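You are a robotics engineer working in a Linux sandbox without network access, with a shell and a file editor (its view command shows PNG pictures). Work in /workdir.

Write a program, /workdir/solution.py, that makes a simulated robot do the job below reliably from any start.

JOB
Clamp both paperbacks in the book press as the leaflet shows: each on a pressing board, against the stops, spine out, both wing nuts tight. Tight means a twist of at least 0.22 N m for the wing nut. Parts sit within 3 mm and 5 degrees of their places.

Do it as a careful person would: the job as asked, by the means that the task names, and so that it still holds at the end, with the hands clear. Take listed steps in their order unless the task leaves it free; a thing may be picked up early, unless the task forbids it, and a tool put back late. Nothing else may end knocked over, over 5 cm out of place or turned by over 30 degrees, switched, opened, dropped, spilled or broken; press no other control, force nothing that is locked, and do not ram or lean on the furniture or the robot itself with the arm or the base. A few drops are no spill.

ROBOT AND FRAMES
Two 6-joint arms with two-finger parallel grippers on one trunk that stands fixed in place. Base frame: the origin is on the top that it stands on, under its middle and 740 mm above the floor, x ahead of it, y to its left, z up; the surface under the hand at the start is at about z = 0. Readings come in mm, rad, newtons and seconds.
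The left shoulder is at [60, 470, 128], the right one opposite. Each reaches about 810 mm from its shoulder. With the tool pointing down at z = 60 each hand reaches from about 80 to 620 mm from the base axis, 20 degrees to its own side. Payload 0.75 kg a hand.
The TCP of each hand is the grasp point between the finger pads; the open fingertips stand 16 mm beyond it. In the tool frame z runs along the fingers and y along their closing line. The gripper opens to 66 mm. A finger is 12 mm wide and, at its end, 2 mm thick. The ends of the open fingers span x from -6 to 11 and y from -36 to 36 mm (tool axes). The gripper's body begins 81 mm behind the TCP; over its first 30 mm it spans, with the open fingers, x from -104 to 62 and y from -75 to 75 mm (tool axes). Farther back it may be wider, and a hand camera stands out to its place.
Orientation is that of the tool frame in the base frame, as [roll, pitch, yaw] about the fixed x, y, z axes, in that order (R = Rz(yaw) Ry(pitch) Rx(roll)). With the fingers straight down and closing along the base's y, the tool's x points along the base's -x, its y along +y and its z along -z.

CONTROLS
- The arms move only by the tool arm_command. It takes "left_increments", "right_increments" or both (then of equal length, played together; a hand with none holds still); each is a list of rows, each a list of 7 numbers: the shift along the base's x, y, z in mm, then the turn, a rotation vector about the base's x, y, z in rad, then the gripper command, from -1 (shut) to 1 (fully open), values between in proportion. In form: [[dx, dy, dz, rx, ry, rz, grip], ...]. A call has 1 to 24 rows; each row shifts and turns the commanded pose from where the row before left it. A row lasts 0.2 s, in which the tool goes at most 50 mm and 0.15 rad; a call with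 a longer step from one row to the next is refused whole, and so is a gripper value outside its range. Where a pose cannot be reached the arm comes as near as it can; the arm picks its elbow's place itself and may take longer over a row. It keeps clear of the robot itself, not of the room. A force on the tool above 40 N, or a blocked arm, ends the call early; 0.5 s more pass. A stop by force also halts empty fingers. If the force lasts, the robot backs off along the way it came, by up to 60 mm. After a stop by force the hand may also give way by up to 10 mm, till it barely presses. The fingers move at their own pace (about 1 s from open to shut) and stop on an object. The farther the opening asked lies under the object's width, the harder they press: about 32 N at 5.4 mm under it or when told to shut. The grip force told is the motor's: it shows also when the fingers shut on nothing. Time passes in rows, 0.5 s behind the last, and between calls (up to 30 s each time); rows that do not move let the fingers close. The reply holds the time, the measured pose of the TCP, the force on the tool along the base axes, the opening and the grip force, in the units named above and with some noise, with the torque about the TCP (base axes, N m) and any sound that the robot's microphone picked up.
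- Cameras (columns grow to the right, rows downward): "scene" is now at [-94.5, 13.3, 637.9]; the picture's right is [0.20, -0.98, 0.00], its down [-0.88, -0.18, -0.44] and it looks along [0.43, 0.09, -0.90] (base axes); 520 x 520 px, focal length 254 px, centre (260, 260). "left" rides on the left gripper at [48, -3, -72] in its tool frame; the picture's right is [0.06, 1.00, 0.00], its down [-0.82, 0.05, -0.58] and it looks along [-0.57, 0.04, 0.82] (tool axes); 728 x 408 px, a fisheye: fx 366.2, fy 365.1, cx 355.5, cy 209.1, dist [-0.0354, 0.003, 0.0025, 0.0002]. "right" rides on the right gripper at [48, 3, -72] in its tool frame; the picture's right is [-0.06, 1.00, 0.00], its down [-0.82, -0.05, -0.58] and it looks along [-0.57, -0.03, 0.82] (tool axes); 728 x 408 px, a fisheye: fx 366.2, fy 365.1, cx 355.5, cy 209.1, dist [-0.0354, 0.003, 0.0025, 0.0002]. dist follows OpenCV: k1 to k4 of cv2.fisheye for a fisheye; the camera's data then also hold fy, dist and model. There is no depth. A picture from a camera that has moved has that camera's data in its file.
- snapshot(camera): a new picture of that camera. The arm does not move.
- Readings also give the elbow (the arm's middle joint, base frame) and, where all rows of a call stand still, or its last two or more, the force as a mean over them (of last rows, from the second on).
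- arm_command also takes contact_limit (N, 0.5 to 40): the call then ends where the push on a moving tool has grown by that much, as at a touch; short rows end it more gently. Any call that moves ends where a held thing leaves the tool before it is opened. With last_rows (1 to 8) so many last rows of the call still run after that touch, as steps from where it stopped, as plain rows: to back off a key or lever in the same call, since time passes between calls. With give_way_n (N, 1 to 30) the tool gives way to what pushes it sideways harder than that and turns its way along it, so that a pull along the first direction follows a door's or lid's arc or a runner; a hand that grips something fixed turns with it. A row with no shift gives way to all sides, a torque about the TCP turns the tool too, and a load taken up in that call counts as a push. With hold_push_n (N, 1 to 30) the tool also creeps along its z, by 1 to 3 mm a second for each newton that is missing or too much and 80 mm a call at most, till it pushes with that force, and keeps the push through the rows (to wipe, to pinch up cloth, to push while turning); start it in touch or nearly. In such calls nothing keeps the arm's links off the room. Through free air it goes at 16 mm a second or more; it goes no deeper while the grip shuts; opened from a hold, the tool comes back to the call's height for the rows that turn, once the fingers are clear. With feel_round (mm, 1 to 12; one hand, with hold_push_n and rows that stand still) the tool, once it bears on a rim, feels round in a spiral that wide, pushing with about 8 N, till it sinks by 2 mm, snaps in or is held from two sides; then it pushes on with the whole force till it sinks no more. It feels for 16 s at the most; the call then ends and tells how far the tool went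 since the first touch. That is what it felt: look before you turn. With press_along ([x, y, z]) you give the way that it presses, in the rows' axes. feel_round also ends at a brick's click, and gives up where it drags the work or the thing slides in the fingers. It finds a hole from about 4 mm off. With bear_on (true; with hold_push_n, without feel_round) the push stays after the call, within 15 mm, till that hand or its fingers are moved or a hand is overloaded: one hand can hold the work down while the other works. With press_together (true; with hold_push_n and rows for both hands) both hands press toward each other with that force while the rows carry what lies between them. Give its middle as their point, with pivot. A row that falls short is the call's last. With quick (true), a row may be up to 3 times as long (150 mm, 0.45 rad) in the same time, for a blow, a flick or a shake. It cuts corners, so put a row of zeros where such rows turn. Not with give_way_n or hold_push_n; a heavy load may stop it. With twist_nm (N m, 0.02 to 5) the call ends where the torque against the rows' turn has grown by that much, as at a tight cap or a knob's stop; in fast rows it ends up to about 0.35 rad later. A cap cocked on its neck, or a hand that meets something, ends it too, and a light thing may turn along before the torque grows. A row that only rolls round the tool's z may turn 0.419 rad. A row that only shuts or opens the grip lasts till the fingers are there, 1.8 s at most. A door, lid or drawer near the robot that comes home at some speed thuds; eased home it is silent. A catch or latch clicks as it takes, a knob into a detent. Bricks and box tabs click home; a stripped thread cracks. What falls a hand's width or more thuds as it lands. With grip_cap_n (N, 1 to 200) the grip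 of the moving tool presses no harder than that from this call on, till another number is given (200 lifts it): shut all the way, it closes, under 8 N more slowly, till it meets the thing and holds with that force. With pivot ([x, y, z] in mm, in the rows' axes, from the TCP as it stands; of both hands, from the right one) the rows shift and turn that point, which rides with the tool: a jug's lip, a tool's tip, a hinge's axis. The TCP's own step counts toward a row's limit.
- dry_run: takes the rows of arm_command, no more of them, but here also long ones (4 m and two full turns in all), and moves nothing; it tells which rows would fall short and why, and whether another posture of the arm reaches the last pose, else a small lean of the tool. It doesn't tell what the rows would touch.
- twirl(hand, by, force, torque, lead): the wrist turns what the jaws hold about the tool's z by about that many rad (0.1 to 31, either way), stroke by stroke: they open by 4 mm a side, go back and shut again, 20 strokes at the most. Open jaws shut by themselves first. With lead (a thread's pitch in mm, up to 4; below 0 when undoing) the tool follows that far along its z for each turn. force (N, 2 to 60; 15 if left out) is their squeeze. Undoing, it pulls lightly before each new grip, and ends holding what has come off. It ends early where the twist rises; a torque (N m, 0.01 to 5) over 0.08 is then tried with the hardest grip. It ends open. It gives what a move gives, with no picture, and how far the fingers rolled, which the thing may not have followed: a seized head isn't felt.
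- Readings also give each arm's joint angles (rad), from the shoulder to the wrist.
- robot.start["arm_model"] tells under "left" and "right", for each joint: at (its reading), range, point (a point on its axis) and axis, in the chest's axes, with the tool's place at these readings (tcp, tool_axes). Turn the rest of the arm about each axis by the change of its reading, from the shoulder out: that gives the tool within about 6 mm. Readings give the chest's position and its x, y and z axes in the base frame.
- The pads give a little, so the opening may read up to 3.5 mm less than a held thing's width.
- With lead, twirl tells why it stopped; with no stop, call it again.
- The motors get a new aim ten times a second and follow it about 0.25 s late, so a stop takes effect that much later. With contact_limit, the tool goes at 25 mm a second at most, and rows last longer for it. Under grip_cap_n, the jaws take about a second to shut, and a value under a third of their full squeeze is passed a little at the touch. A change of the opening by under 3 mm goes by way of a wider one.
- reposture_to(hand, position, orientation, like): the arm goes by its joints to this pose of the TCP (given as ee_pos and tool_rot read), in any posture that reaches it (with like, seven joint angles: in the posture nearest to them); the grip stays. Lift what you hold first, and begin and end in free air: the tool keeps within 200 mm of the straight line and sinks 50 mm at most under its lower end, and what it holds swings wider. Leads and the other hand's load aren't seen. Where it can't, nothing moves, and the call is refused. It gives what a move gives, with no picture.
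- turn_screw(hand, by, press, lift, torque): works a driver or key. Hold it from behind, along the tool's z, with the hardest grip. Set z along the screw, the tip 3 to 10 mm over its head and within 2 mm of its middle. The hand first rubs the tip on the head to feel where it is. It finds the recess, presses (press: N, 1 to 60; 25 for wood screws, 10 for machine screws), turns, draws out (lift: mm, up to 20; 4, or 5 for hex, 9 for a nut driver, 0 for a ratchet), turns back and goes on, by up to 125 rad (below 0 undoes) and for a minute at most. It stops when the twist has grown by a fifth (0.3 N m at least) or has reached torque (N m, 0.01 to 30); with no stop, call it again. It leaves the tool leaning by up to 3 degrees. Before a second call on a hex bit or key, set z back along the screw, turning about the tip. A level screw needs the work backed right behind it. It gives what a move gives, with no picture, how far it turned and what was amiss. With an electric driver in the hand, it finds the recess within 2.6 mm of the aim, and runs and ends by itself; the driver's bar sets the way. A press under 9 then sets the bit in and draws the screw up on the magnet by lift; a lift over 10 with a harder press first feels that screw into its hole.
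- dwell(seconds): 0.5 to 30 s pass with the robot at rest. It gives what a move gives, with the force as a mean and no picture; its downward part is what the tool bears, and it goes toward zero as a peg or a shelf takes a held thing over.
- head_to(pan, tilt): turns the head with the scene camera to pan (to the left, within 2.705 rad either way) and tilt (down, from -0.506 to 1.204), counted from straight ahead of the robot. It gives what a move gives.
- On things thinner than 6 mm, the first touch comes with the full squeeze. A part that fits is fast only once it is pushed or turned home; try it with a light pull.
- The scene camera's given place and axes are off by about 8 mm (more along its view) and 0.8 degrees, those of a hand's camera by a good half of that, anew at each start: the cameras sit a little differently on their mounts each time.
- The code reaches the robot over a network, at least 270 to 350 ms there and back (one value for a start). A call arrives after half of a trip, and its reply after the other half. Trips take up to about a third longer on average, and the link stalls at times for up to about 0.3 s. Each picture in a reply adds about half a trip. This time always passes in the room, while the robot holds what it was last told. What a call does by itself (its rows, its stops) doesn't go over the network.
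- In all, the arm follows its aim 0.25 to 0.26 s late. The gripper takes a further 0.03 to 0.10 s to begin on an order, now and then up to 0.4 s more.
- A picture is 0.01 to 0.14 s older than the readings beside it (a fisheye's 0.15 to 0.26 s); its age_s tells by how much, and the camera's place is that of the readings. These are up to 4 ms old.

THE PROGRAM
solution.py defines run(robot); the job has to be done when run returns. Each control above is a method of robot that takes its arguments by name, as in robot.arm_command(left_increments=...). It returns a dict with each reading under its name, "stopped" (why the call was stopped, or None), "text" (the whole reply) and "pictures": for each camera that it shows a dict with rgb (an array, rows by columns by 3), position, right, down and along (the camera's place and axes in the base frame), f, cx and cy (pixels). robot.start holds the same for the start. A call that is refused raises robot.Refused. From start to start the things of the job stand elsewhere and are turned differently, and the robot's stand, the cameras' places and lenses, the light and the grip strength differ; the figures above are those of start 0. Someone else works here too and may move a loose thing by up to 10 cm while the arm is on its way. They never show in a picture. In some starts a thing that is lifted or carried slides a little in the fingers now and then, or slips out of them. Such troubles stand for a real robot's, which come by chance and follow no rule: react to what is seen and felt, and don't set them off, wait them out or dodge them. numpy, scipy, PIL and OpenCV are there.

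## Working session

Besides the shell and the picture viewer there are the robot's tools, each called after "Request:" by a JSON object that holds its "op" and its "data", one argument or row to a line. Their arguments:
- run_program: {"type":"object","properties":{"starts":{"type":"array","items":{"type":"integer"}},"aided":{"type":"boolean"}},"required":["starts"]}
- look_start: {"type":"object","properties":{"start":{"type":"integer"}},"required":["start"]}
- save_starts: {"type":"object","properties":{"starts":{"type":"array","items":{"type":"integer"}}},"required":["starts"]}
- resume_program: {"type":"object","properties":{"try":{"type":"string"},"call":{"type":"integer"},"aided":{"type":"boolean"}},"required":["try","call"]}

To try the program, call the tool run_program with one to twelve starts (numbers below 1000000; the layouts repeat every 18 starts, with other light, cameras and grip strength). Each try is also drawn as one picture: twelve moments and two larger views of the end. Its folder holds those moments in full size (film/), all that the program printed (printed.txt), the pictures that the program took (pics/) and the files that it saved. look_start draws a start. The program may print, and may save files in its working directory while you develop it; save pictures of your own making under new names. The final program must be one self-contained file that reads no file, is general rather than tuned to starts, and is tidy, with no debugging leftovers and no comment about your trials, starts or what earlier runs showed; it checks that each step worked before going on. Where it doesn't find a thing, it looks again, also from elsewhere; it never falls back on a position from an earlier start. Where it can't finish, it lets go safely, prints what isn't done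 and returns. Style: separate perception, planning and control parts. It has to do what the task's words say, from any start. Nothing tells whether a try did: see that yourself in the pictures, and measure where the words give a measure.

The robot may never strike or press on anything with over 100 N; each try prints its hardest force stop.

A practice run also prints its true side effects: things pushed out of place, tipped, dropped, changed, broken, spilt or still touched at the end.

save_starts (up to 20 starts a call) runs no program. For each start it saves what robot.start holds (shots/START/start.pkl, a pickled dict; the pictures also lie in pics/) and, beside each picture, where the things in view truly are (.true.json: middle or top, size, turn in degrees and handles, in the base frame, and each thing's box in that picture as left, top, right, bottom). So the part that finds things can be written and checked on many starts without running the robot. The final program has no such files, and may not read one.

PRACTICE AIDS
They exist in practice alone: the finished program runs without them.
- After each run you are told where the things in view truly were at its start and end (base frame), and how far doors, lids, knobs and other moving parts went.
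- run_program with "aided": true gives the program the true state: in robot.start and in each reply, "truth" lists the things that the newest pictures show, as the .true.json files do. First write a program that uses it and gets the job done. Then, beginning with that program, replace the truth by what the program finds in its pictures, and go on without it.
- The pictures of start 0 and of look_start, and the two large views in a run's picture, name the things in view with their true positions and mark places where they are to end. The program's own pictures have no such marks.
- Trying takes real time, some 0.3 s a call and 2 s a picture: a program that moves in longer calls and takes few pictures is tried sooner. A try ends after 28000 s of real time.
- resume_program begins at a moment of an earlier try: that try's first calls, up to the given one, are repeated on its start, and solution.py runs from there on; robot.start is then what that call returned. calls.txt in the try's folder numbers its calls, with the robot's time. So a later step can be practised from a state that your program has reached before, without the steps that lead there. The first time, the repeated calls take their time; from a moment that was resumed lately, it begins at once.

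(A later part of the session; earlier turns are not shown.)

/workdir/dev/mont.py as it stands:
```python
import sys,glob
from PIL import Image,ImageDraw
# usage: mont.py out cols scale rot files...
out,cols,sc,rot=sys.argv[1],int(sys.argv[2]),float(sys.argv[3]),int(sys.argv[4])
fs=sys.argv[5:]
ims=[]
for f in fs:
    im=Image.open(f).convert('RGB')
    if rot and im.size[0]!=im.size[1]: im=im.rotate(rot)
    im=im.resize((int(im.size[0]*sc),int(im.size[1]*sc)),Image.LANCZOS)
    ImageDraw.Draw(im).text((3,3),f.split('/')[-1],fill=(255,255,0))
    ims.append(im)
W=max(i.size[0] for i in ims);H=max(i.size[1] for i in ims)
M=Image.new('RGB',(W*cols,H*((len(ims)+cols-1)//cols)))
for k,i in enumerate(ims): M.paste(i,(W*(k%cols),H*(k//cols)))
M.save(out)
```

```bash
cd /workdir && grep -v -E "see left (press|wing|platen)" runs/021_start7/log.txt | cut -c1-200 | sed 's/stopped in row.*after the stop//' | head -90; python dev/mont.py /tmp/m.png 2 1 0 $(ls runs/021_start7/ov_*.jpg | tail -4)
```

```text
[  0] left joint diff [ 0.  0. -2.  0.  2. -2.]
[  0] right joint diff [ 1.  5. -2.  0.  4. -2.]
[299] PLAN wing nut places 0 0.1s ('right', 'grasp', [2], 'final', array([ 322.6,   46.6,  129.4,    0.7,    0. , -170.6]))
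[303]  see right wing nut OK (151 0.87 0.76) chi 9 d [ 3.1  4.5  3.  -0.5 -0.5 -3.9] at [ 375.  -267.2   20.6] yaw 87.5 up [-2.   0.2 57.3] 
[305]  see right wing nut OK (153 0.81 0.67) chi 2 d [ 0.7  1.   0.9 -0.  -0.  -0.5] at [ 374.5 -266.8   21.3] yaw 87.2 up [-2.   0.1 57.3] 
[307]  see right wing nut OK (154 0.79 0.56) chi 2 d [ 0.3  0.8  0.6  0.4 -0.1 -0.2] at [ 374.2 -266.6   21.6] yaw 87.1 up [-1.9  0.1 57.3] 
[311]  see right wing nut OK (127 0.72 0.28) (131 0.70 0.33) chi 1 d [ 0.1  0.3  1.3  1.   0.2 -0.2] at [ 373.3 -265.7   59.1] yaw 87.2 up [-0.5  0.6 57.3] held [ 0.   1.9  1.3  1.   0.2 -0.2]
[311] sweep 13 13
[314]  see right wing nut OK (128 0.73 0.37) (128 0.70 0.44) chi 1 d [ 0.1  0.  -0.1 -0.2 -0.5  0.2] at [324.4  44.5 190.3] yaw -156.4 up [-0.7 -0.3 57.3] held [ 0.1  2.   1.2  0.9 -0.  -0. ]
[314]  see right press OK (83 0.80 0.76) chi 2 d [-0.6  0.4  1.  -0.1  0.2  0.2] at [238.8  78.7  67.2] yaw -20.6 up [-0.5 -0.1 57.3] 
[314]  see right platen OK (174 0.79 0.50) chi 15 d [ 0.6 -0.   0.3  1.1 -0.5  0.1] at [237.9  80.1 127.1] yaw -20.8 up [-0.2  0.9 57.3] 
[314] high right at [325.   42.7 200.7]  F [-13.7 -19.4  -7.1] T [ 0.21 -0.33 -0.2 ] gap 41.9 27.9
[314]    nut [  93.    -1.4  176.5    0.4    0.2 -135.9] j6 -1.02
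[316]  see right wing nut OK (128 0.70 0.36) (128 0.72 0.41) chi 1 d [ 0.   0.  -0.1 -0.5 -0.  -0. ] at [323.1  47.4 157.5] yaw -156.4 up [-0.3 -0.3 57.3] held [ 0.1  1.9  1.2  0.7 -0.1 -0. ]
[316]  see right press OK (76 0.80 0.82) chi 2 d [ 0.3 -0.4 -0.9 -0.2 -0.  -0. ] at [238.8  78.6  67.2] yaw -20.6 up [-0.5 -0.  57.3] 
[316]  see right platen OK (145 0.83 0.44) chi 5 d [ 0.1  0.   0.   0.6 -0.  -0. ] at [237.9  80.  127.1] yaw -20.8 up [-0.3  0.6 57.3] 
[316] low right at [323.7  46.  170.1]  F [1.5 1.  6. ] T [-0.41  0.1   0.12] gap 41.9 28.1
[316]    nut [  90.3    1.   145.9   -0.2    0.4 -135.8] j6 -1.06
[322]  see right wing nut OK (128 0.73 0.29) (128 0.69 0.31) chi 1 d [ 0.  -0.1 -0.  -0.2 -0.1 -0.3] at [322.5  46.5 142.2] yaw -156.5 up [-0.4 -0.5 57.3] held [ 0.1  1.9  1.2  0.6 -0.1 -0.2]
[322]  see right press OK (39 0.90 0.58) chi 4 d [0.1 0.4 1.3 0.  0.4 0.2] at [238.8  78.7  67.2] yaw -20.6 up [-0.5 -0.1 57.3] 
[322]  see right platen OK (145 0.87 0.56) chi 3 d [-0.2 -0.2  0.2  0.4 -0.2 -0.1] at [237.9  80.1 127.1] yaw -20.8 up [-0.4  0.6 57.3] 
[322] rubbed right at [323.2  44.9 152.7]  F [-0.3 -1.7  1.5] T [0.09 0.01 0.  ] gap 41.9 27.9
[322]    nut [  90.1   -0.1  128.5    0.1    0.4 -135.9] j6 -1.10
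[324]  see right wing nut OK (126 0.63 0.18) (126 0.72 0.17) chi 1 d [-0.   0.2  0.2  0.1  0.2  0.1] at [322.3  47.6 142.6] yaw 94.3 up [-0.7 -0.2 57.3] held [ 0.1  1.9  1.2  0.6 -0.  -0.1]
[324]  see right press FAIL (15 0.33 0.39) chi 5 d [-0.4  1.5  1.8  0.1 -0.1  0. ] at [238.8  78.6  67.2] yaw -20.6 up [-0.5 -0.1 57.3] 
[324]  see right platen OK (77 0.84 0.83) chi 12 d [-0.1  0.3  2.1  0.9  0.   0.2] at [238.1  80.2 127.2] yaw -20.7 up [-0.4  0.4 57.3] 
[324] turned right at [320.6  47.1 152.4]  F [ -2.5 -16.3  -1.5] T [ 0.57 -0.14  0.31] gap 41.9 27.5
[324]    nut [ 89.8  -0.1 128.2  -0.4   0.2 114.7] j6 1.29
[328]  see right wing nut OK (154 0.74 0.26) (154 0.74 0.26) chi 1 d [ 0.2 -1.  -0.5 -0.7 -0.  -0.1] at [322.4  47.9 140.2] yaw 94.1 up [-1.1  0.4 57.3] 
[328]  see right press FAIL (6 0.67 0.77) chi 0 d [-0.1 -0.  -0.1 -0.  -0.   0. ] at [239.   78.9  67.2] yaw -20.5 up [-0.5 -0.1 57.3] 
[328]  see right platen OK (88 0.86 0.84) chi 3 d [-0.5  0.1  0.   0.3  0.2  0.2] at [238.1  80.2 127.2] yaw -20.7 up [-0.4  0.4 57.3] 
[328]    nut [ 90.1   0.1 127.9  -1.   -0.2 114.6]
[328] SAVED started1 call 328
[329] turner left 0.0
[334]    nut [ 90.1  -0.1 128.2  -0.8   0.4 113.8] gap 6.45
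[337] in off [-1.5  0.2  8.7] rolled 0.0 lag -4.2 twist 0.028 F [-0.4  0.1 -8. ] gap 23.6 0.0
[338] pushed False off [-2.  -1.7 13.3] rolled 232.2 lag -0.4 twist 0.042 F [ 0.7 -1.5 -4.8] gap 23.6 0.0
[342]    nut [ 90.   -0.2 127.9  -0.6  -0.3 -67.1] gap 6.04
[344] in off [-0.1 -0.7 12.5] rolled 0.0 lag 1.0 twist 0.021 F [ 3.7 -7.8  6.1] gap 23.6 0.0
[345] pushed False off [-1.3 -1.1 10.9] rolled 231.8 lag -2.1 twist 0.038 F [-2.8  4.4 -0.6] gap 24.0 0.7
[349]    nut [ 89.9  -0.2 127.4  -0.2   0.5 110. ] gap 5.57
[352] in off [-0.7 -0.2  9.2] rolled 0.0 lag 0.4 twist -0.002 F [ 13.4 -20.    2.2] gap 23.5 0.1
[353] pushed False off [-2.6  1.7 10.1] rolled 231.8 lag -3.8 twist 0.032 F [ 5.3 -7.1 -3.4] gap 23.8 1.2
[357]    nut [ 89.9  -0.4 126.5  -0.7  -0.3 -71.2] gap 4.86
[358] in off [ 1.4 -0.8 12.2] rolled 0.0 lag -4.7 twist 0.009 F [ 13. -22.   5.] gap 23.5 0.1
[359] pushed False off [-1.9 -1.7 13.4] rolled 232.0 lag -4.9 twist 0.086 F [ 3.2 -6.6 -2.9] gap 23.9 0.8
[363]    nut [ 89.7  -0.3 125.9  -0.4   0.9 109.6] gap 4.28
[365] in off [0.3 0.6 9.9] rolled 0.0 lag -1.8 twist 0.015 F [ 3.4 -3.8  2.5] gap 23.7 0.0
[366] pushed False off [-1.9 -0.3 11.7] rolled 231.8 lag -5.0 twist 0.060 F [-3.5  4.2 -1.6] gap 23.8 0.5
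[370]    nut [ 89.5  -0.3 125.3  -1.1  -0.3 -72. ] gap 3.61
[373] in off [-1.9  0.6 10.8] rolled 0.0 lag -0.8 twist 0.031 F [-10.8  16.3  -7.5] gap 23.7 0.1
[374] pushed False off [-1.8  0.1 13.6] rolled 231.3 lag -13.0 twist 0.057 F [-6.6  6.6 -0.5] gap 23.9 1.4
[378]    nut [ 89.7  -0.3 124.7  -0.4   1.  107.3] gap 3.05
[381] in off [-0.1 -0.8  9.5] rolled 0.0 lag -3.2 twist 0.010 F [ 2.7 -4.3  5.3] gap 23.5 0.1
[382] pushed False off [-1.9 -0.3  8.9] rolled 231.6 lag -9.4 twist 0.057 F [-7.5 10.8 -1.2] gap 23.9 1.2
[386]    nut [ 89.7  -0.3 123.9  -1.   -0.1 -75.3] gap 2.41
[388] in off [-1.2 -0.1  9.6] rolled 0.0 lag -10.9 twist 0.031 F [ 12.9 -21.8   5. ] gap 23.4 0.1
[389] pushed False off [-2.4 -0.7 12.2] rolled 232.0 lag -10.1 twist 0.071 F [ 2.8 -7.1 -1.9] gap 23.6 0.4
[393]    nut [ 89.7  -0.3 123.5  -0.2   1.3 103.6] gap 2.02
[395] in off [ 1.   0.1 10.7] rolled 0.0 lag -2.1 twist -0.007 F [ 2.4 -5.6  5.4] gap 23.7 0.1
[396] pushed False off [-1.5 -2.4  6.3] rolled 231.9 lag -4.3 twist 0.041 F [ 1.1 -3.1  3. ] gap 23.7 1.1
[398] SAVED down1 call 398
[398] PLAN wing nut places 0 0.1s ('right', 'grasp', [2], 'final', array([ 154.8,  109.8,  128.1,    0.8,   -0.1, -155.6]))
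[401]  see right wing nut OK (151 0.85 0.76) chi 3 d [ 6.1  2.6  5.  -1.   2.7 -0.3] at [ 418.6 -259.    19.9] yaw 130.3 up [-1.  -1.4 57.3] 
[403]  see right wing nut OK (153 0.01 -0.00) (151 0.81 0.56) chi 6813 d [ 96.6 -14.5  -0.6  -0.6   0.3  -3.8] at [ 367.2 -175.9   20.5] yaw 126.4 up [-1.6 -1.5 57.3] 
[403] PLAN wing nut places 0 0.1s ('right', 'grasp', [5], 'final', array([154.8, 109.9, 128.1,   0. ,  -0.6,   9.4]))
[405]  see right wing nut OK (153 0.88 0.66) chi 13 d [-1.  -4.3  0.4  1.7 -0.  -0.8] at [ 369.6 -174.7   20.3] yaw 125.8 up [-0.5 -0.7 57.3] 
[407]  see right wing nut OK (153 0.87 0.54) chi 3 d [-0.9 -0.7  1.2  0.4  0.3 -0.1] at [ 370.  -174.8   20.7] yaw 125.7 up [-0.4 -0.4 57.3] 
[410]  see right wing nut OK (136 0.87 0.59) chi 1 d [ 0.3 -0.3  1.   0.1 -0.3 -0.1] at [ 370.  -174.7   21. ] yaw 125.6 up [-0.3 -0.5 57.3] 
[413] STOPPED arm_command ); the commanded pose is now the measured one
[413] Traceback (most recent call last):
  File "solution.py", line 1931, in run
    start_nut(j,nut,side,side==1);save(j,'started%d'%side)
    ~~~~~~~~~^^^^^^^^^^^^^^^^^^^^
  File "solution.py", line 1887, in start_nut
    hand,seat=j.fetch(nut,lambda:nut_stops(w.pose(j.press),side),nut.grasps[:6])
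              ~~~~~~~^^^^^^^^^^^^^^^^^^^^^^^^^^^^^^^^^^^^^^^^^^^^^^^^^^^^^^^^^^^
  File "solution.py", line 1578, in fetch
    if world.holder(thing) or self.take(hand, thing, leg.grasp):
                              ~~~~~~~~~^^^^^^^^^^^^^^^^^^^^^^^^
  File "solution.py", line 1606, in take
    hand.settle(world.pose(thing) @ grasp.pose, 1.2, 3)
    ~~~~~~~~~~~^^^^^^^^^^^^^^^^^^^^^^^^^^^^^^^^^^^^^^^^
  File "solution.py", line 1468, in settle
    self.glide(goal, pace=8.0)
    ~~~~~~~~~~^^^^^^^^^^^^^^^^
  File "solution.py", line 1456, in glide
    self.go(self.paced(path, pace), **options)
    ~~~~~~~^^^^^^^^^^^^^^^^^^^^^^^^^^^^^^^^^^^
  File "solution.py", line 1437, in go
```

View /tmp/m.png

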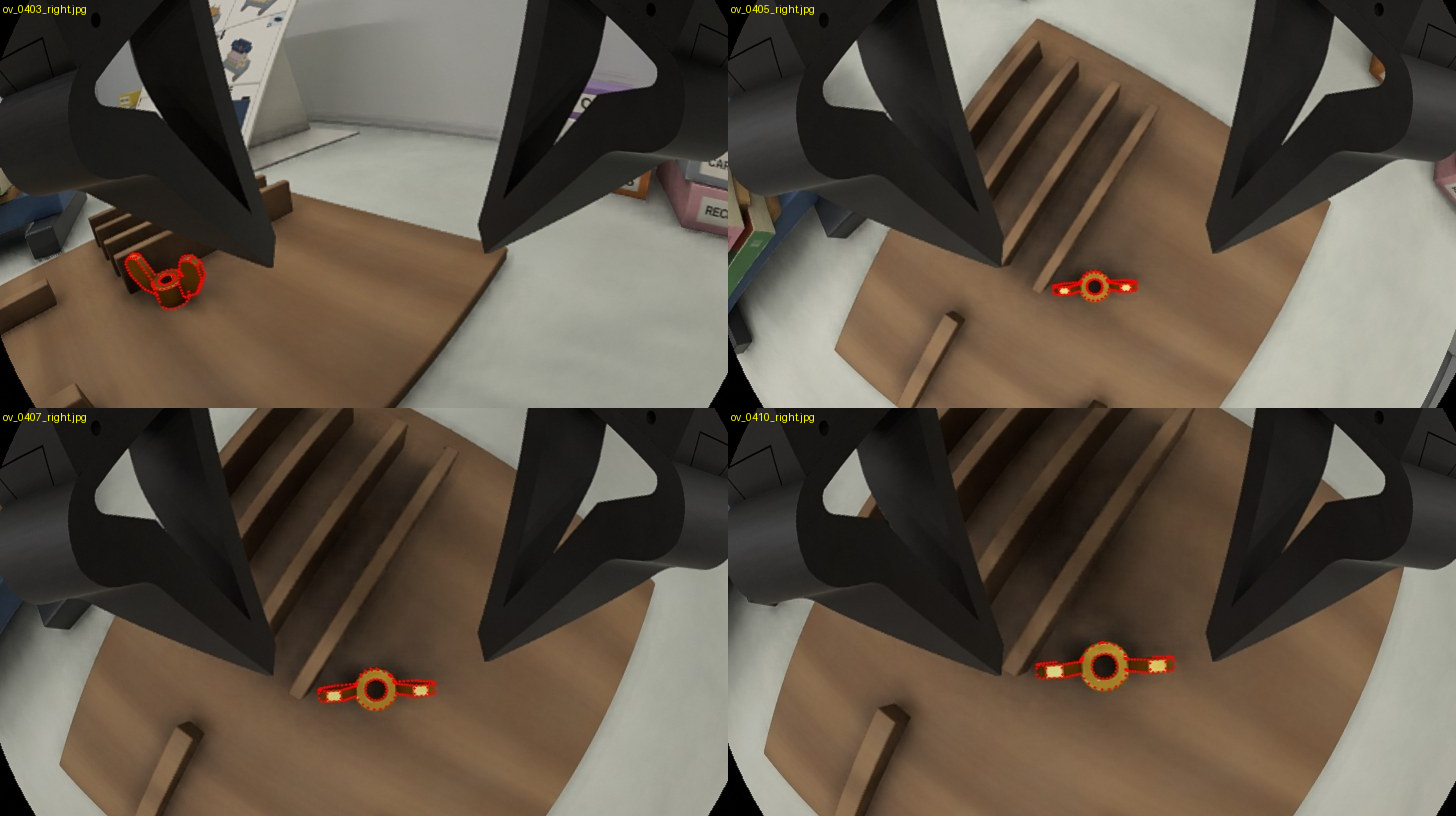

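```bash
cd /workdir; ls; ls src dev runs; wc -l src/* dev/*; cat mk.sh
```

```text
__pycache__
dev
mk.sh
mock.sh
pics
runs
shots
solution.py
src
start0
tab.py
dev:
c1.pkl
c1.py
c2.pkl
c2.py
c3.py
c4.py
c5.pkl
c5.py
c6.py
c7.py
col.py
crop.py
dbg.py
ed.py
f1.py
f2.py
k1.py
k2.py
k3.py
k4.py
k5.py
k6.py
k7.py
kin0.py
l1.py
l2.py
mock.py
mock_extra.py
mont.py
n1.py
n2.py
p1.py
plan_test.py
rd.py
rematch.py
setup.py
v1.py
v2.py
v3.py
v4.py
v5.py
vis0.py
x1.py
x2.py
x3.py
x4.py
x5.py
x6.py
x7.py
x8.py
x9.py
xlib.py
y1.py
y2.py
y3.py
y4.py

runs:
002_start1
003_start0
004_start0
005_start0
006_start0
007_start0
007_start1
007_start2
007_start3
008_start0
009_start0
009_start1
010_start0
010_start1
011_start0
011_start1
011_start2
012_start10
012_start2
012_start3
012_start7
013_start10
014_start10
015_start0
015_start1
015_start10
015_start7
016_start1
016_start15
016_start7
017_start1
017_start15
017_start7
018_start7
019_start7
020_start7
021_start7

src:
a_geom.py
b2_things.py
b_parts.py
c_vision.py
d_kin.py
e2_eyes.py
e_world.py
f_drive.py
g_route.py
h_hand.py
i_plan.py
j_skills.py
k_job.py
   116 src/a_geom.py
    41 src/b2_things.py
   215 src/b_parts.py
   309 src/c_vision.py
    61 src/d_kin.py
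    93 src/e2_eyes.py
   140 src/e_world.py
   101 src/f_drive.py
   114 src/g_route.py
    77 src/h_hand.py
   209 src/i_plan.py
   165 src/j_skills.py
   155 src/k_job.py
     4 dev/c1.pkl
    13 dev/c1.py
    10 dev/c2.pkl
    33 dev/c2.py
    58 dev/c3.py
    25 dev/c4.py
    23 dev/c5.pkl
    46 dev/c5.py
     6 dev/c6.py
    23 dev/c7.py
    23 dev/col.py
    12 dev/crop.py
    79 dev/dbg.py
     7 dev/ed.py
    20 dev/f1.py
    14 dev/f2.py
    16 dev/k1.py
    27 dev/k2.py
     6 dev/k3.py
    17 dev/k4.py
    17 dev/k5.py
    16 dev/k6.py
     9 dev/k7.py
    31 dev/kin0.py
    10 dev/l1.py
     7 dev/l2.py
    46 dev/mock.py
    14 dev/mock_extra.py
    16 dev/mont.py
     9 dev/n1.py
    26 dev/n2.py
    39 dev/p1.py
    47 dev/plan_test.py
     7 dev/rd.py
    20 dev/rematch.py
    20 dev/setup.py
    23 dev/v1.py
     5 dev/v2.py
    23 dev/v3.py
    12 dev/v4.py
    19 dev/v5.py
   191 dev/vis0.py
    21 dev/x1.py
    48 dev/x2.py
    25 dev/x3.py
    16 dev/x4.py
    26 dev/x5.py
    28 dev/x6.py
    12 dev/x7.py
    37 dev/x8.py
    18 dev/x9.py
    42 dev/xlib.py
    15 dev/y1.py
    21 dev/y2.py
    25 dev/y3.py
    63 dev/y4.py
  3262 total
#!/bin/bash
cd /workdir; cat src/a_geom.py src/b_parts.py src/b2_things.py src/c_vision.py src/e_world.py src/e2_eyes.py src/d_kin.py src/g_route.py src/i_plan.py src/f_drive.py src/h_hand.py src/j_skills.py src/k_job.py dev/dbg.py "$@" > solution.py; python -m py_compile solution.py
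```

```bash
cd /workdir; cat src/a_geom.py src/b_parts.py src/b2_things.py
```

```text
import collections
import functools
import itertools

import cv2
import numpy as np
from scipy.spatial.transform import Rotation

DEG = np.pi / 180
X, Y, Z = np.eye(3)
HANDS = ("left", "right")


# ============================================================================
# Geometry: poses are 4 x 4 matrices, lengths mm, angles rad
# ============================================================================

def shift(*vector):
    pose = np.eye(4)
    pose[:3, 3] = vector[0] if len(vector) == 1 else vector
    return pose


def turn(rotation_vector, about=(0, 0, 0)):
    pose = np.eye(4)
    pose[:3, :3] = cv2.Rodrigues(np.array(rotation_vector, float))[0]
    pose[:3, 3] = about - pose[:3, :3] @ about
    return pose


def from_axes(x, y, z, origin):
    pose = np.eye(4)
    pose[:3] = np.column_stack([x, y, z, origin])
    return pose


def inverse(pose):
    result = np.eye(4)
    result[:3, :3] = pose[:3, :3].T
    result[:3, 3] = -pose[:3, :3].T @ pose[:3, 3]
    return result


def carry(pose, points):
    return np.asarray(points, float) @ pose[:3, :3].T + pose[:3, 3]


def rotation_of(pose):
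    return Rotation.from_matrix(pose[:3, :3]).as_rotvec()


def from_twist(twist):
    return shift(twist[:3]) @ turn(twist[3:])


def to_twist(pose):
    return np.concatenate([pose[:3, 3], rotation_of(pose)])


def adjoint(pose):
    """Matrix that takes a twist from a pose's own frame to its parent's."""
    result = np.zeros((6, 6))
    result[:3, :3] = result[3:, 3:] = pose[:3, :3]
    result[:3, 3:] = np.cross(pose[:3, 3], pose[:3, :3].T).T
    return result


def spread(mm, degrees, frame=None):
    """Covariance of a twist with these deviations along and about a frame's axes."""
    sigma = np.concatenate([np.broadcast_to(mm, 3), np.broadcast_to(degrees, 3) * DEG])
    root = np.diag(sigma) if frame is None else adjoint(frame) * sigma
    return root @ root.T


def unit(vectors):
    vectors = np.asarray(vectors, float)
    return vectors / np.maximum(np.linalg.norm(vectors, axis=-1, keepdims=True), 1e-9)


def wrap(angle, period=2 * np.pi):
    return (angle + period / 2) % period - period / 2


def yaw_of(pose):
    return np.arctan2(pose[1, 0], pose[0, 0])


def flat(x, y, z, yaw):
    return shift(x, y, z) @ turn(yaw * Z)


def levelled(pose, height=None):
    return flat(pose[0, 3], pose[1, 3], pose[2, 3] if height is None else height, yaw_of(pose))


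def angle_between(a, b):
    return np.arccos(np.clip(unit(a) @ unit(b), -1, 1))


def blend(a, b, share):
    """The pose that share of the straight way from a to b."""
    pose = turn(share * rotation_of(b @ inverse(a))) @ a
    pose[:3, 3] = (1 - share) * a[:3, 3] + share * b[:3, 3]
    return pose


def separation(a, b):
    """Distance and angle between two poses."""
    return np.linalg.norm(a[:3, 3] - b[:3, 3]), np.linalg.norm(rotation_of(a @ inverse(b)))


def pointing(origin, closing, along):
    """The tool pose whose fingers point along one direction and close along another."""
    return from_axes(np.cross(closing, along), closing, along, origin)


# ============================================================================
# The things of the job and the robot's hand, each in its own frame
# ============================================================================

class Shape:
    """Edge samples to match with pictures, and boxes that stand for the solid.

    A row of edges holds a point, the tangent, the normals of the two faces, whether
    the edge shows only as an outline, and whether it borders the shape's colour.
    """

    def __init__(self, colour=None, step=5.0):
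        self.colour, self.step = colour, step
        self.edges, self.boxes = np.zeros((0, 14)), np.zeros((0, 2, 3))

    def line(self, a, b, one, other, smooth=False, tinted=True):
        a, b = np.array(a, float), np.array(b, float)
        count = max(1, round(np.linalg.norm(b - a) / self.step))
        points = a + np.outer((np.arange(count) + 0.5) / count, b - a)
        rest = np.tile([*unit(b - a), *one, *other, smooth, tinted], (count, 1))
        self.edges = np.vstack([self.edges, np.hstack([points, rest])])

    def border(self, a, b, face, outward, tinted=True):
        """An edge that is an outline from wherever the face is seen."""
        self.line(a, b, face, 0.1 * np.asarray(outward) - face, tinted=tinted)

    def prism(self, outline, low, high, frame=np.eye(4), tinted=True, foot=True):
        up = frame[:3, 2]
        bottom, top = (carry(frame, [(x, y, z) for x, y in outline]) for z in (low, high))
        sides = np.cross(unit(top - np.roll(top, 1, axis=0)), up)
        for i in range(len(outline)):
            self.line(top[i - 1], top[i], up, sides[i], tinted=tinted)
            if foot:
                self.line(bottom[i - 1], bottom[i], -up, sides[i], tinted=tinted)
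            corner = np.cross(sides[i - 1], sides[i]) @ up
            if corner > 0:
                self.line(bottom[i - 1], top[i - 1], sides[i - 1], sides[i], corner < 0.55, tinted)

    def solid(self, one, other):
        self.boxes = np.vstack([self.boxes, [np.sort([one, other], axis=0)]])

    def block(self, one, other, **options):
        (x0, y0, z0), (x1, y1, z1) = np.sort([one, other], axis=0)
        self.prism([(x0, y0), (x1, y0), (x1, y1), (x0, y1)], z0, z1, **options)
        self.solid(one, other)

    def rod(self, x, y, radius, low, high, **options):
        self.prism(circle(x, y, radius), low, high, **options)
        for a, b in ((0.92, 0.38), (0.38, 0.92), (0.7, 0.7)):
            self.solid((x - a * radius, y - b * radius, low), (x + a * radius, y + b * radius, high))

    def hole(self, x, y, radius, height, facing=Z):
        rim = circle(x, y, radius)
        for i in range(len(rim)):
            self.line((*rim[i - 1], height), (*rim[i], height), facing, facing, tinted=False)

    def hull(self):
        """Points along the edges of the boxes."""
        points = []
        for low, high in self.boxes:
            ticks = [np.linspace(a, b, int((b - a) / 14) + 2) for a, b in zip(low, high)]
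            grid = np.array(list(itertools.product(*ticks)))
            points.append(grid[(np.isclose(grid, low) | np.isclose(grid, high)).sum(1) >= 2])
        return np.vstack(points)

    def bounds(self):
        return np.array([self.boxes[:, 0].min(0), self.boxes[:, 1].max(0)])


def circle(x, y, radius, count=20):
    angles = np.arange(count) * 2 * np.pi / count
    return np.column_stack([x + radius * 1.008 * np.cos(angles), y + radius * 1.008 * np.sin(angles)])


def rounded(corners, radii):
    """The outline through right-angled corners, each rounded off."""
    corners, outline = np.array(corners, float), []
    for i, (corner, radius) in enumerate(zip(corners, radii)):
        back, ahead = unit(corners[i - 1] - corner), unit(corners[(i + 1) % len(corners)] - corner)
        outline += [corner + radius * (back * (1 - np.sin(t)) + ahead * (1 - np.cos(t)))
                    for t in np.linspace(0, np.pi / 2, 4)]
    return outline


STUD_X, STUD_TOP, THREAD_END, STOP_Y, BED = 90.0, 134.0, 102.0, 47.0, 50.0
BOARD_THICK, PLATEN_THICK, BOOK_LENGTH, BOOK_WIDTH = 9.0, 16.0, 148.0, 105.0
BOOK_THICK = {"green": 20.0, "pink": 17.0}
HANDLE_TOP, NUT_SPAN, NUT_HEIGHT, PITCH, THREAD_START = 42.0, 43.0, 24.0, 1.25, 128.0
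FINGERTIP = 16.0


def press_shape():
    """The origin is on the table between the studs; y points to the stops."""
    shape = Shape("blue")
    shape.block((-120.2, -44, 23.7), (120.2, 62, BED - 1.7))
    for side in (-1, 1):
        shape.block((side * 86.5, -70, 0), (side * 115, 70, 23.7), tinted=False)
        shape.rod(side * STUD_X, 0, 3.9, BED, STUD_TOP - 1, tinted=False, foot=False)
        shape.hole(side * STUD_X, 0, 3, STUD_TOP)
        shape.rod(side * 45, STOP_Y + 5, 4.8, BED, 111, foot=False)
    return shape


def eared_shape(colour, thickness):
    """A plate with an ear at each end and a hole in each ear; the origin is under its middle."""
    shape = Shape(colour)
    half = [(76, -44), (76, -20), (116, -20), (116, 20), (76, 20), (76, 44)]
    shape.prism(rounded(half + [(-x, -y) for x, y in half], (4, 3, 8, 8, 3, 4) * 2), 0, thickness)
    shape.solid((-75, -43, 0), (75, 43, thickness))
    shape.solid((-114, -19, 0), (114, 19, thickness))
    for side in (-1, 1):
        shape.hole(side * STUD_X, 0, 4.7, thickness)
        shape.hole(side * STUD_X, 0, 4.7, 0, -Z)
    return shape


def platen_shape():
    shape = eared_shape("blue", PLATEN_THICK)
    shape.block((-54.5, -9.7, PLATEN_THICK), (54.5, 9.7, HANDLE_TOP), foot=False, tinted=False)
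    return shape


def book_shape(colour):
    """The origin is in the middle; the spine faces -y and the front cover +z."""
    shape = Shape(colour)
    half = np.array([BOOK_LENGTH, BOOK_WIDTH, BOOK_THICK[colour]]) / 2
    shape.block(-half, half)
    return shape


def nut_shape():
    """The origin is under the hub; the wings stand along x."""
    shape = Shape("brass", 1.8)
    shape.rod(0, 0, 7.95, 0, 11.6)
    shape.hole(0, 0, 4.25, 11.6)
    shape.hole(0, 0, 4.25, 0, -Z)
    wing = [(7.8, 2.9), (16.1, 6.0), (21.5, 14.3), (21.5, 21.2), (18.3, 24), (13.3, 24), (7.8, 11.7)]
    for side in (-1, 1):
        shape.prism(wing, -2, 2, from_axes(side * X, Z, -side * Y, 0 * Z))
        shape.solid((side * 12.5, -2, 13), (side * 21, 2, 22))
        shape.solid((side * 7, -2, 6), (side * 16, 2, 13))
    return shape


def leaflet_shape():
    """A sheet that leans back on its stand and faces -y."""
    shape = Shape()
    for low in range(0, 265, 38):
        shape.solid((-210, low / 2 - 100, low), (210, 96, low + 38))
    return shape


def leaflet_marks(across, up):
    """Points on the leaflet that lie so far from the middle of each of its nine drawings."""
    cells = [(x + across, y + up, 0) for x in (-135, 0, 135) for y in (46, 129, 212)]
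    return carry(shift(0, -96, 0) @ turn(63 * DEG * X), cells)


MOUNTS = {"left": from_twist([47.3, -2.8, -71.1, -0.4901, -0.4617, 1.4598]),
          "right": from_twist([47.6, 2.9, -72.1, -0.4691, -0.4980, 1.5748])}
FINGER = np.array([(7.29, 0.53, 16.0), (-2.61, 0.53, 16.0), (-24.26, 6.29, -46.2), (7.29, 2.91, 16.0),
                   (15.72, 21.12, -26.2), (17.6, 25.4, -37.2), (25, 26.4, -45.2), (27, 26.4, -56), (22, 6.3, -60),
                   (-30, 7, -70), (-24, 27, -60)])


def on_finger(points, gap, side):
    return (np.asarray(points) + gap / 2 * Y) * (1, side, 1)


def fingers_shape(gap):
    """The outline of the fingers as the hand's own camera sees it, in the tool frame."""
    shape = Shape("finger", 2.0)
    for side in (-1, 1):
        corners = on_finger(FINGER, gap, side)
        for a, b, outward in ((0, 1, Z), (1, 2, -side * Y), (0, 3, Z), (3, 4, side * Y), (4, 5, side * Y)):
            shape.border(corners[a], corners[b], unit(MOUNTS["left"][:3, 3] - corners[a]), outward)
        window = on_finger([(7.76, 6.88, -39.2), (9.15, 6.88, -44.4), (19.14, 6.88, -54.7)], gap, side)
        for a, b in zip(window, window[1:]):
            shape.border(a, b, unit(MOUNTS["left"][:3, 3] - a), Z, tinted=False)
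    return shape


@functools.cache
def hand_shape(gap):
    """The room that a hand takes, in the tool frame."""
    shape = Shape()
    steps = (16, 10, 2, -8, -20, -36, -81)
    for side, (front, back) in itertools.product((-1, 1), zip(steps, steps[1:])):
        depth = min(FINGERTIP - back, 60)
        shape.solid(*on_finger([(-3 - 0.35 * depth, 0, back), (7.5 + 0.2 * depth, 3 + 0.44 * depth, front)], gap, side))
    shape.solid((-40, -75, -125), (40, 75, -81))
    shape.solid((-104, -30, -150), (62, 30, -81))
    shape.solid((34, -22, -81), (62, 22, -62))
    shape.solid((-36, -36, -235), (36, 36, -111))
    return shape


def forearm_shape(length):
    shape = Shape()
    shape.solid((-32, -36, -30), (32, 36, length + 20))
    return shape


def body_shape(shoulders):
    """The camera's mast and the feet of the arms, in the base frame."""
    shape = Shape()
    shape.solid((-46, -46, 0), (46, 46, 45))
    shape.solid((-40, -24, 45), (24, 24, 720))
    for x, y, z in shoulders:
        shape.rod(x, y, 100, 0, z + 20)
    return shape


Grasp = collections.namedtuple("Grasp", "pose width opening cost")
STANDING = turn(-np.pi / 2 * X)


class Thing:
    """Something on the table, with the poses that it may rest in and the ways to grasp it."""

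    def __init__(self, name, shape, rests=(), grasps=()):
        self.name, self.shape, self.rests, self.grasps = name, shape, rests, grasps


def grasps_at(point, closing, along, leans, depth, width, spare, cost=0.0, sides=(1, -1)):
    """Grasps that meet a point at a depth behind the fingertips and lean about the closing line."""
    return [Grasp(pointing(point, side * closing, along) @ turn(lean * DEG * Y) @ shift(-2.3 * (depth < 6), 0, depth - FINGERTIP),
                  width, min(width + spare, 66), cost + abs(lean) / 20)
            for side in sides for lean in leans]


def make_board():
    grasps = [grasp for end in (-1, 1) for grasp in grasps_at((end * 91, 0, 4.5), -end * Y, -Z, [0], 5.9, 40, 16, sides=[1])]
    return Thing("pressing board", eared_shape("board", BOARD_THICK), [shift(0, 0, 0)], grasps)


def make_platen():
    return Thing("platen", platen_shape(), [shift(0, 0, 0)], grasps_at((0, 0, 36), Y, -Z, range(-30, 31, 10), 16, 20, 30))


def make_book(colour):
    grasps = grasps_at((0, -BOOK_WIDTH / 2, 0), Z, Y, range(-45, 46, 15), 16, BOOK_THICK[colour], 26)
    return Thing(f"{colour} paperback", book_shape(colour), [shift(0, 0, BOOK_WIDTH / 2) @ STANDING], grasps)


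def make_nut():
    """The first two grasps hold the wings' tips with the nut on the tool's axis."""
    grasps = grasps_at((0, 0, 18), X, -Z, [0], 11, NUT_SPAN, 17)
    grasps += grasps_at((0, 0, 18), X, -Z, (-30, -15, 15, 30), 9, NUT_SPAN, 17, 1.0)
    grasps += grasps_at((0, 0, 18), X, -Z, (-90, -80, 80, 90), 2.5, NUT_SPAN, 14, 1.0)
    grasps += grasps_at((0, 0, 8), Y, -Z, (-30, -15, 0, 15, 30), 4, 16, 18)
    return Thing("wing nut", nut_shape(), [shift(0, 0, 0), shift(0, 0, 12.5) @ turn(117 * DEG * X)], grasps)
```

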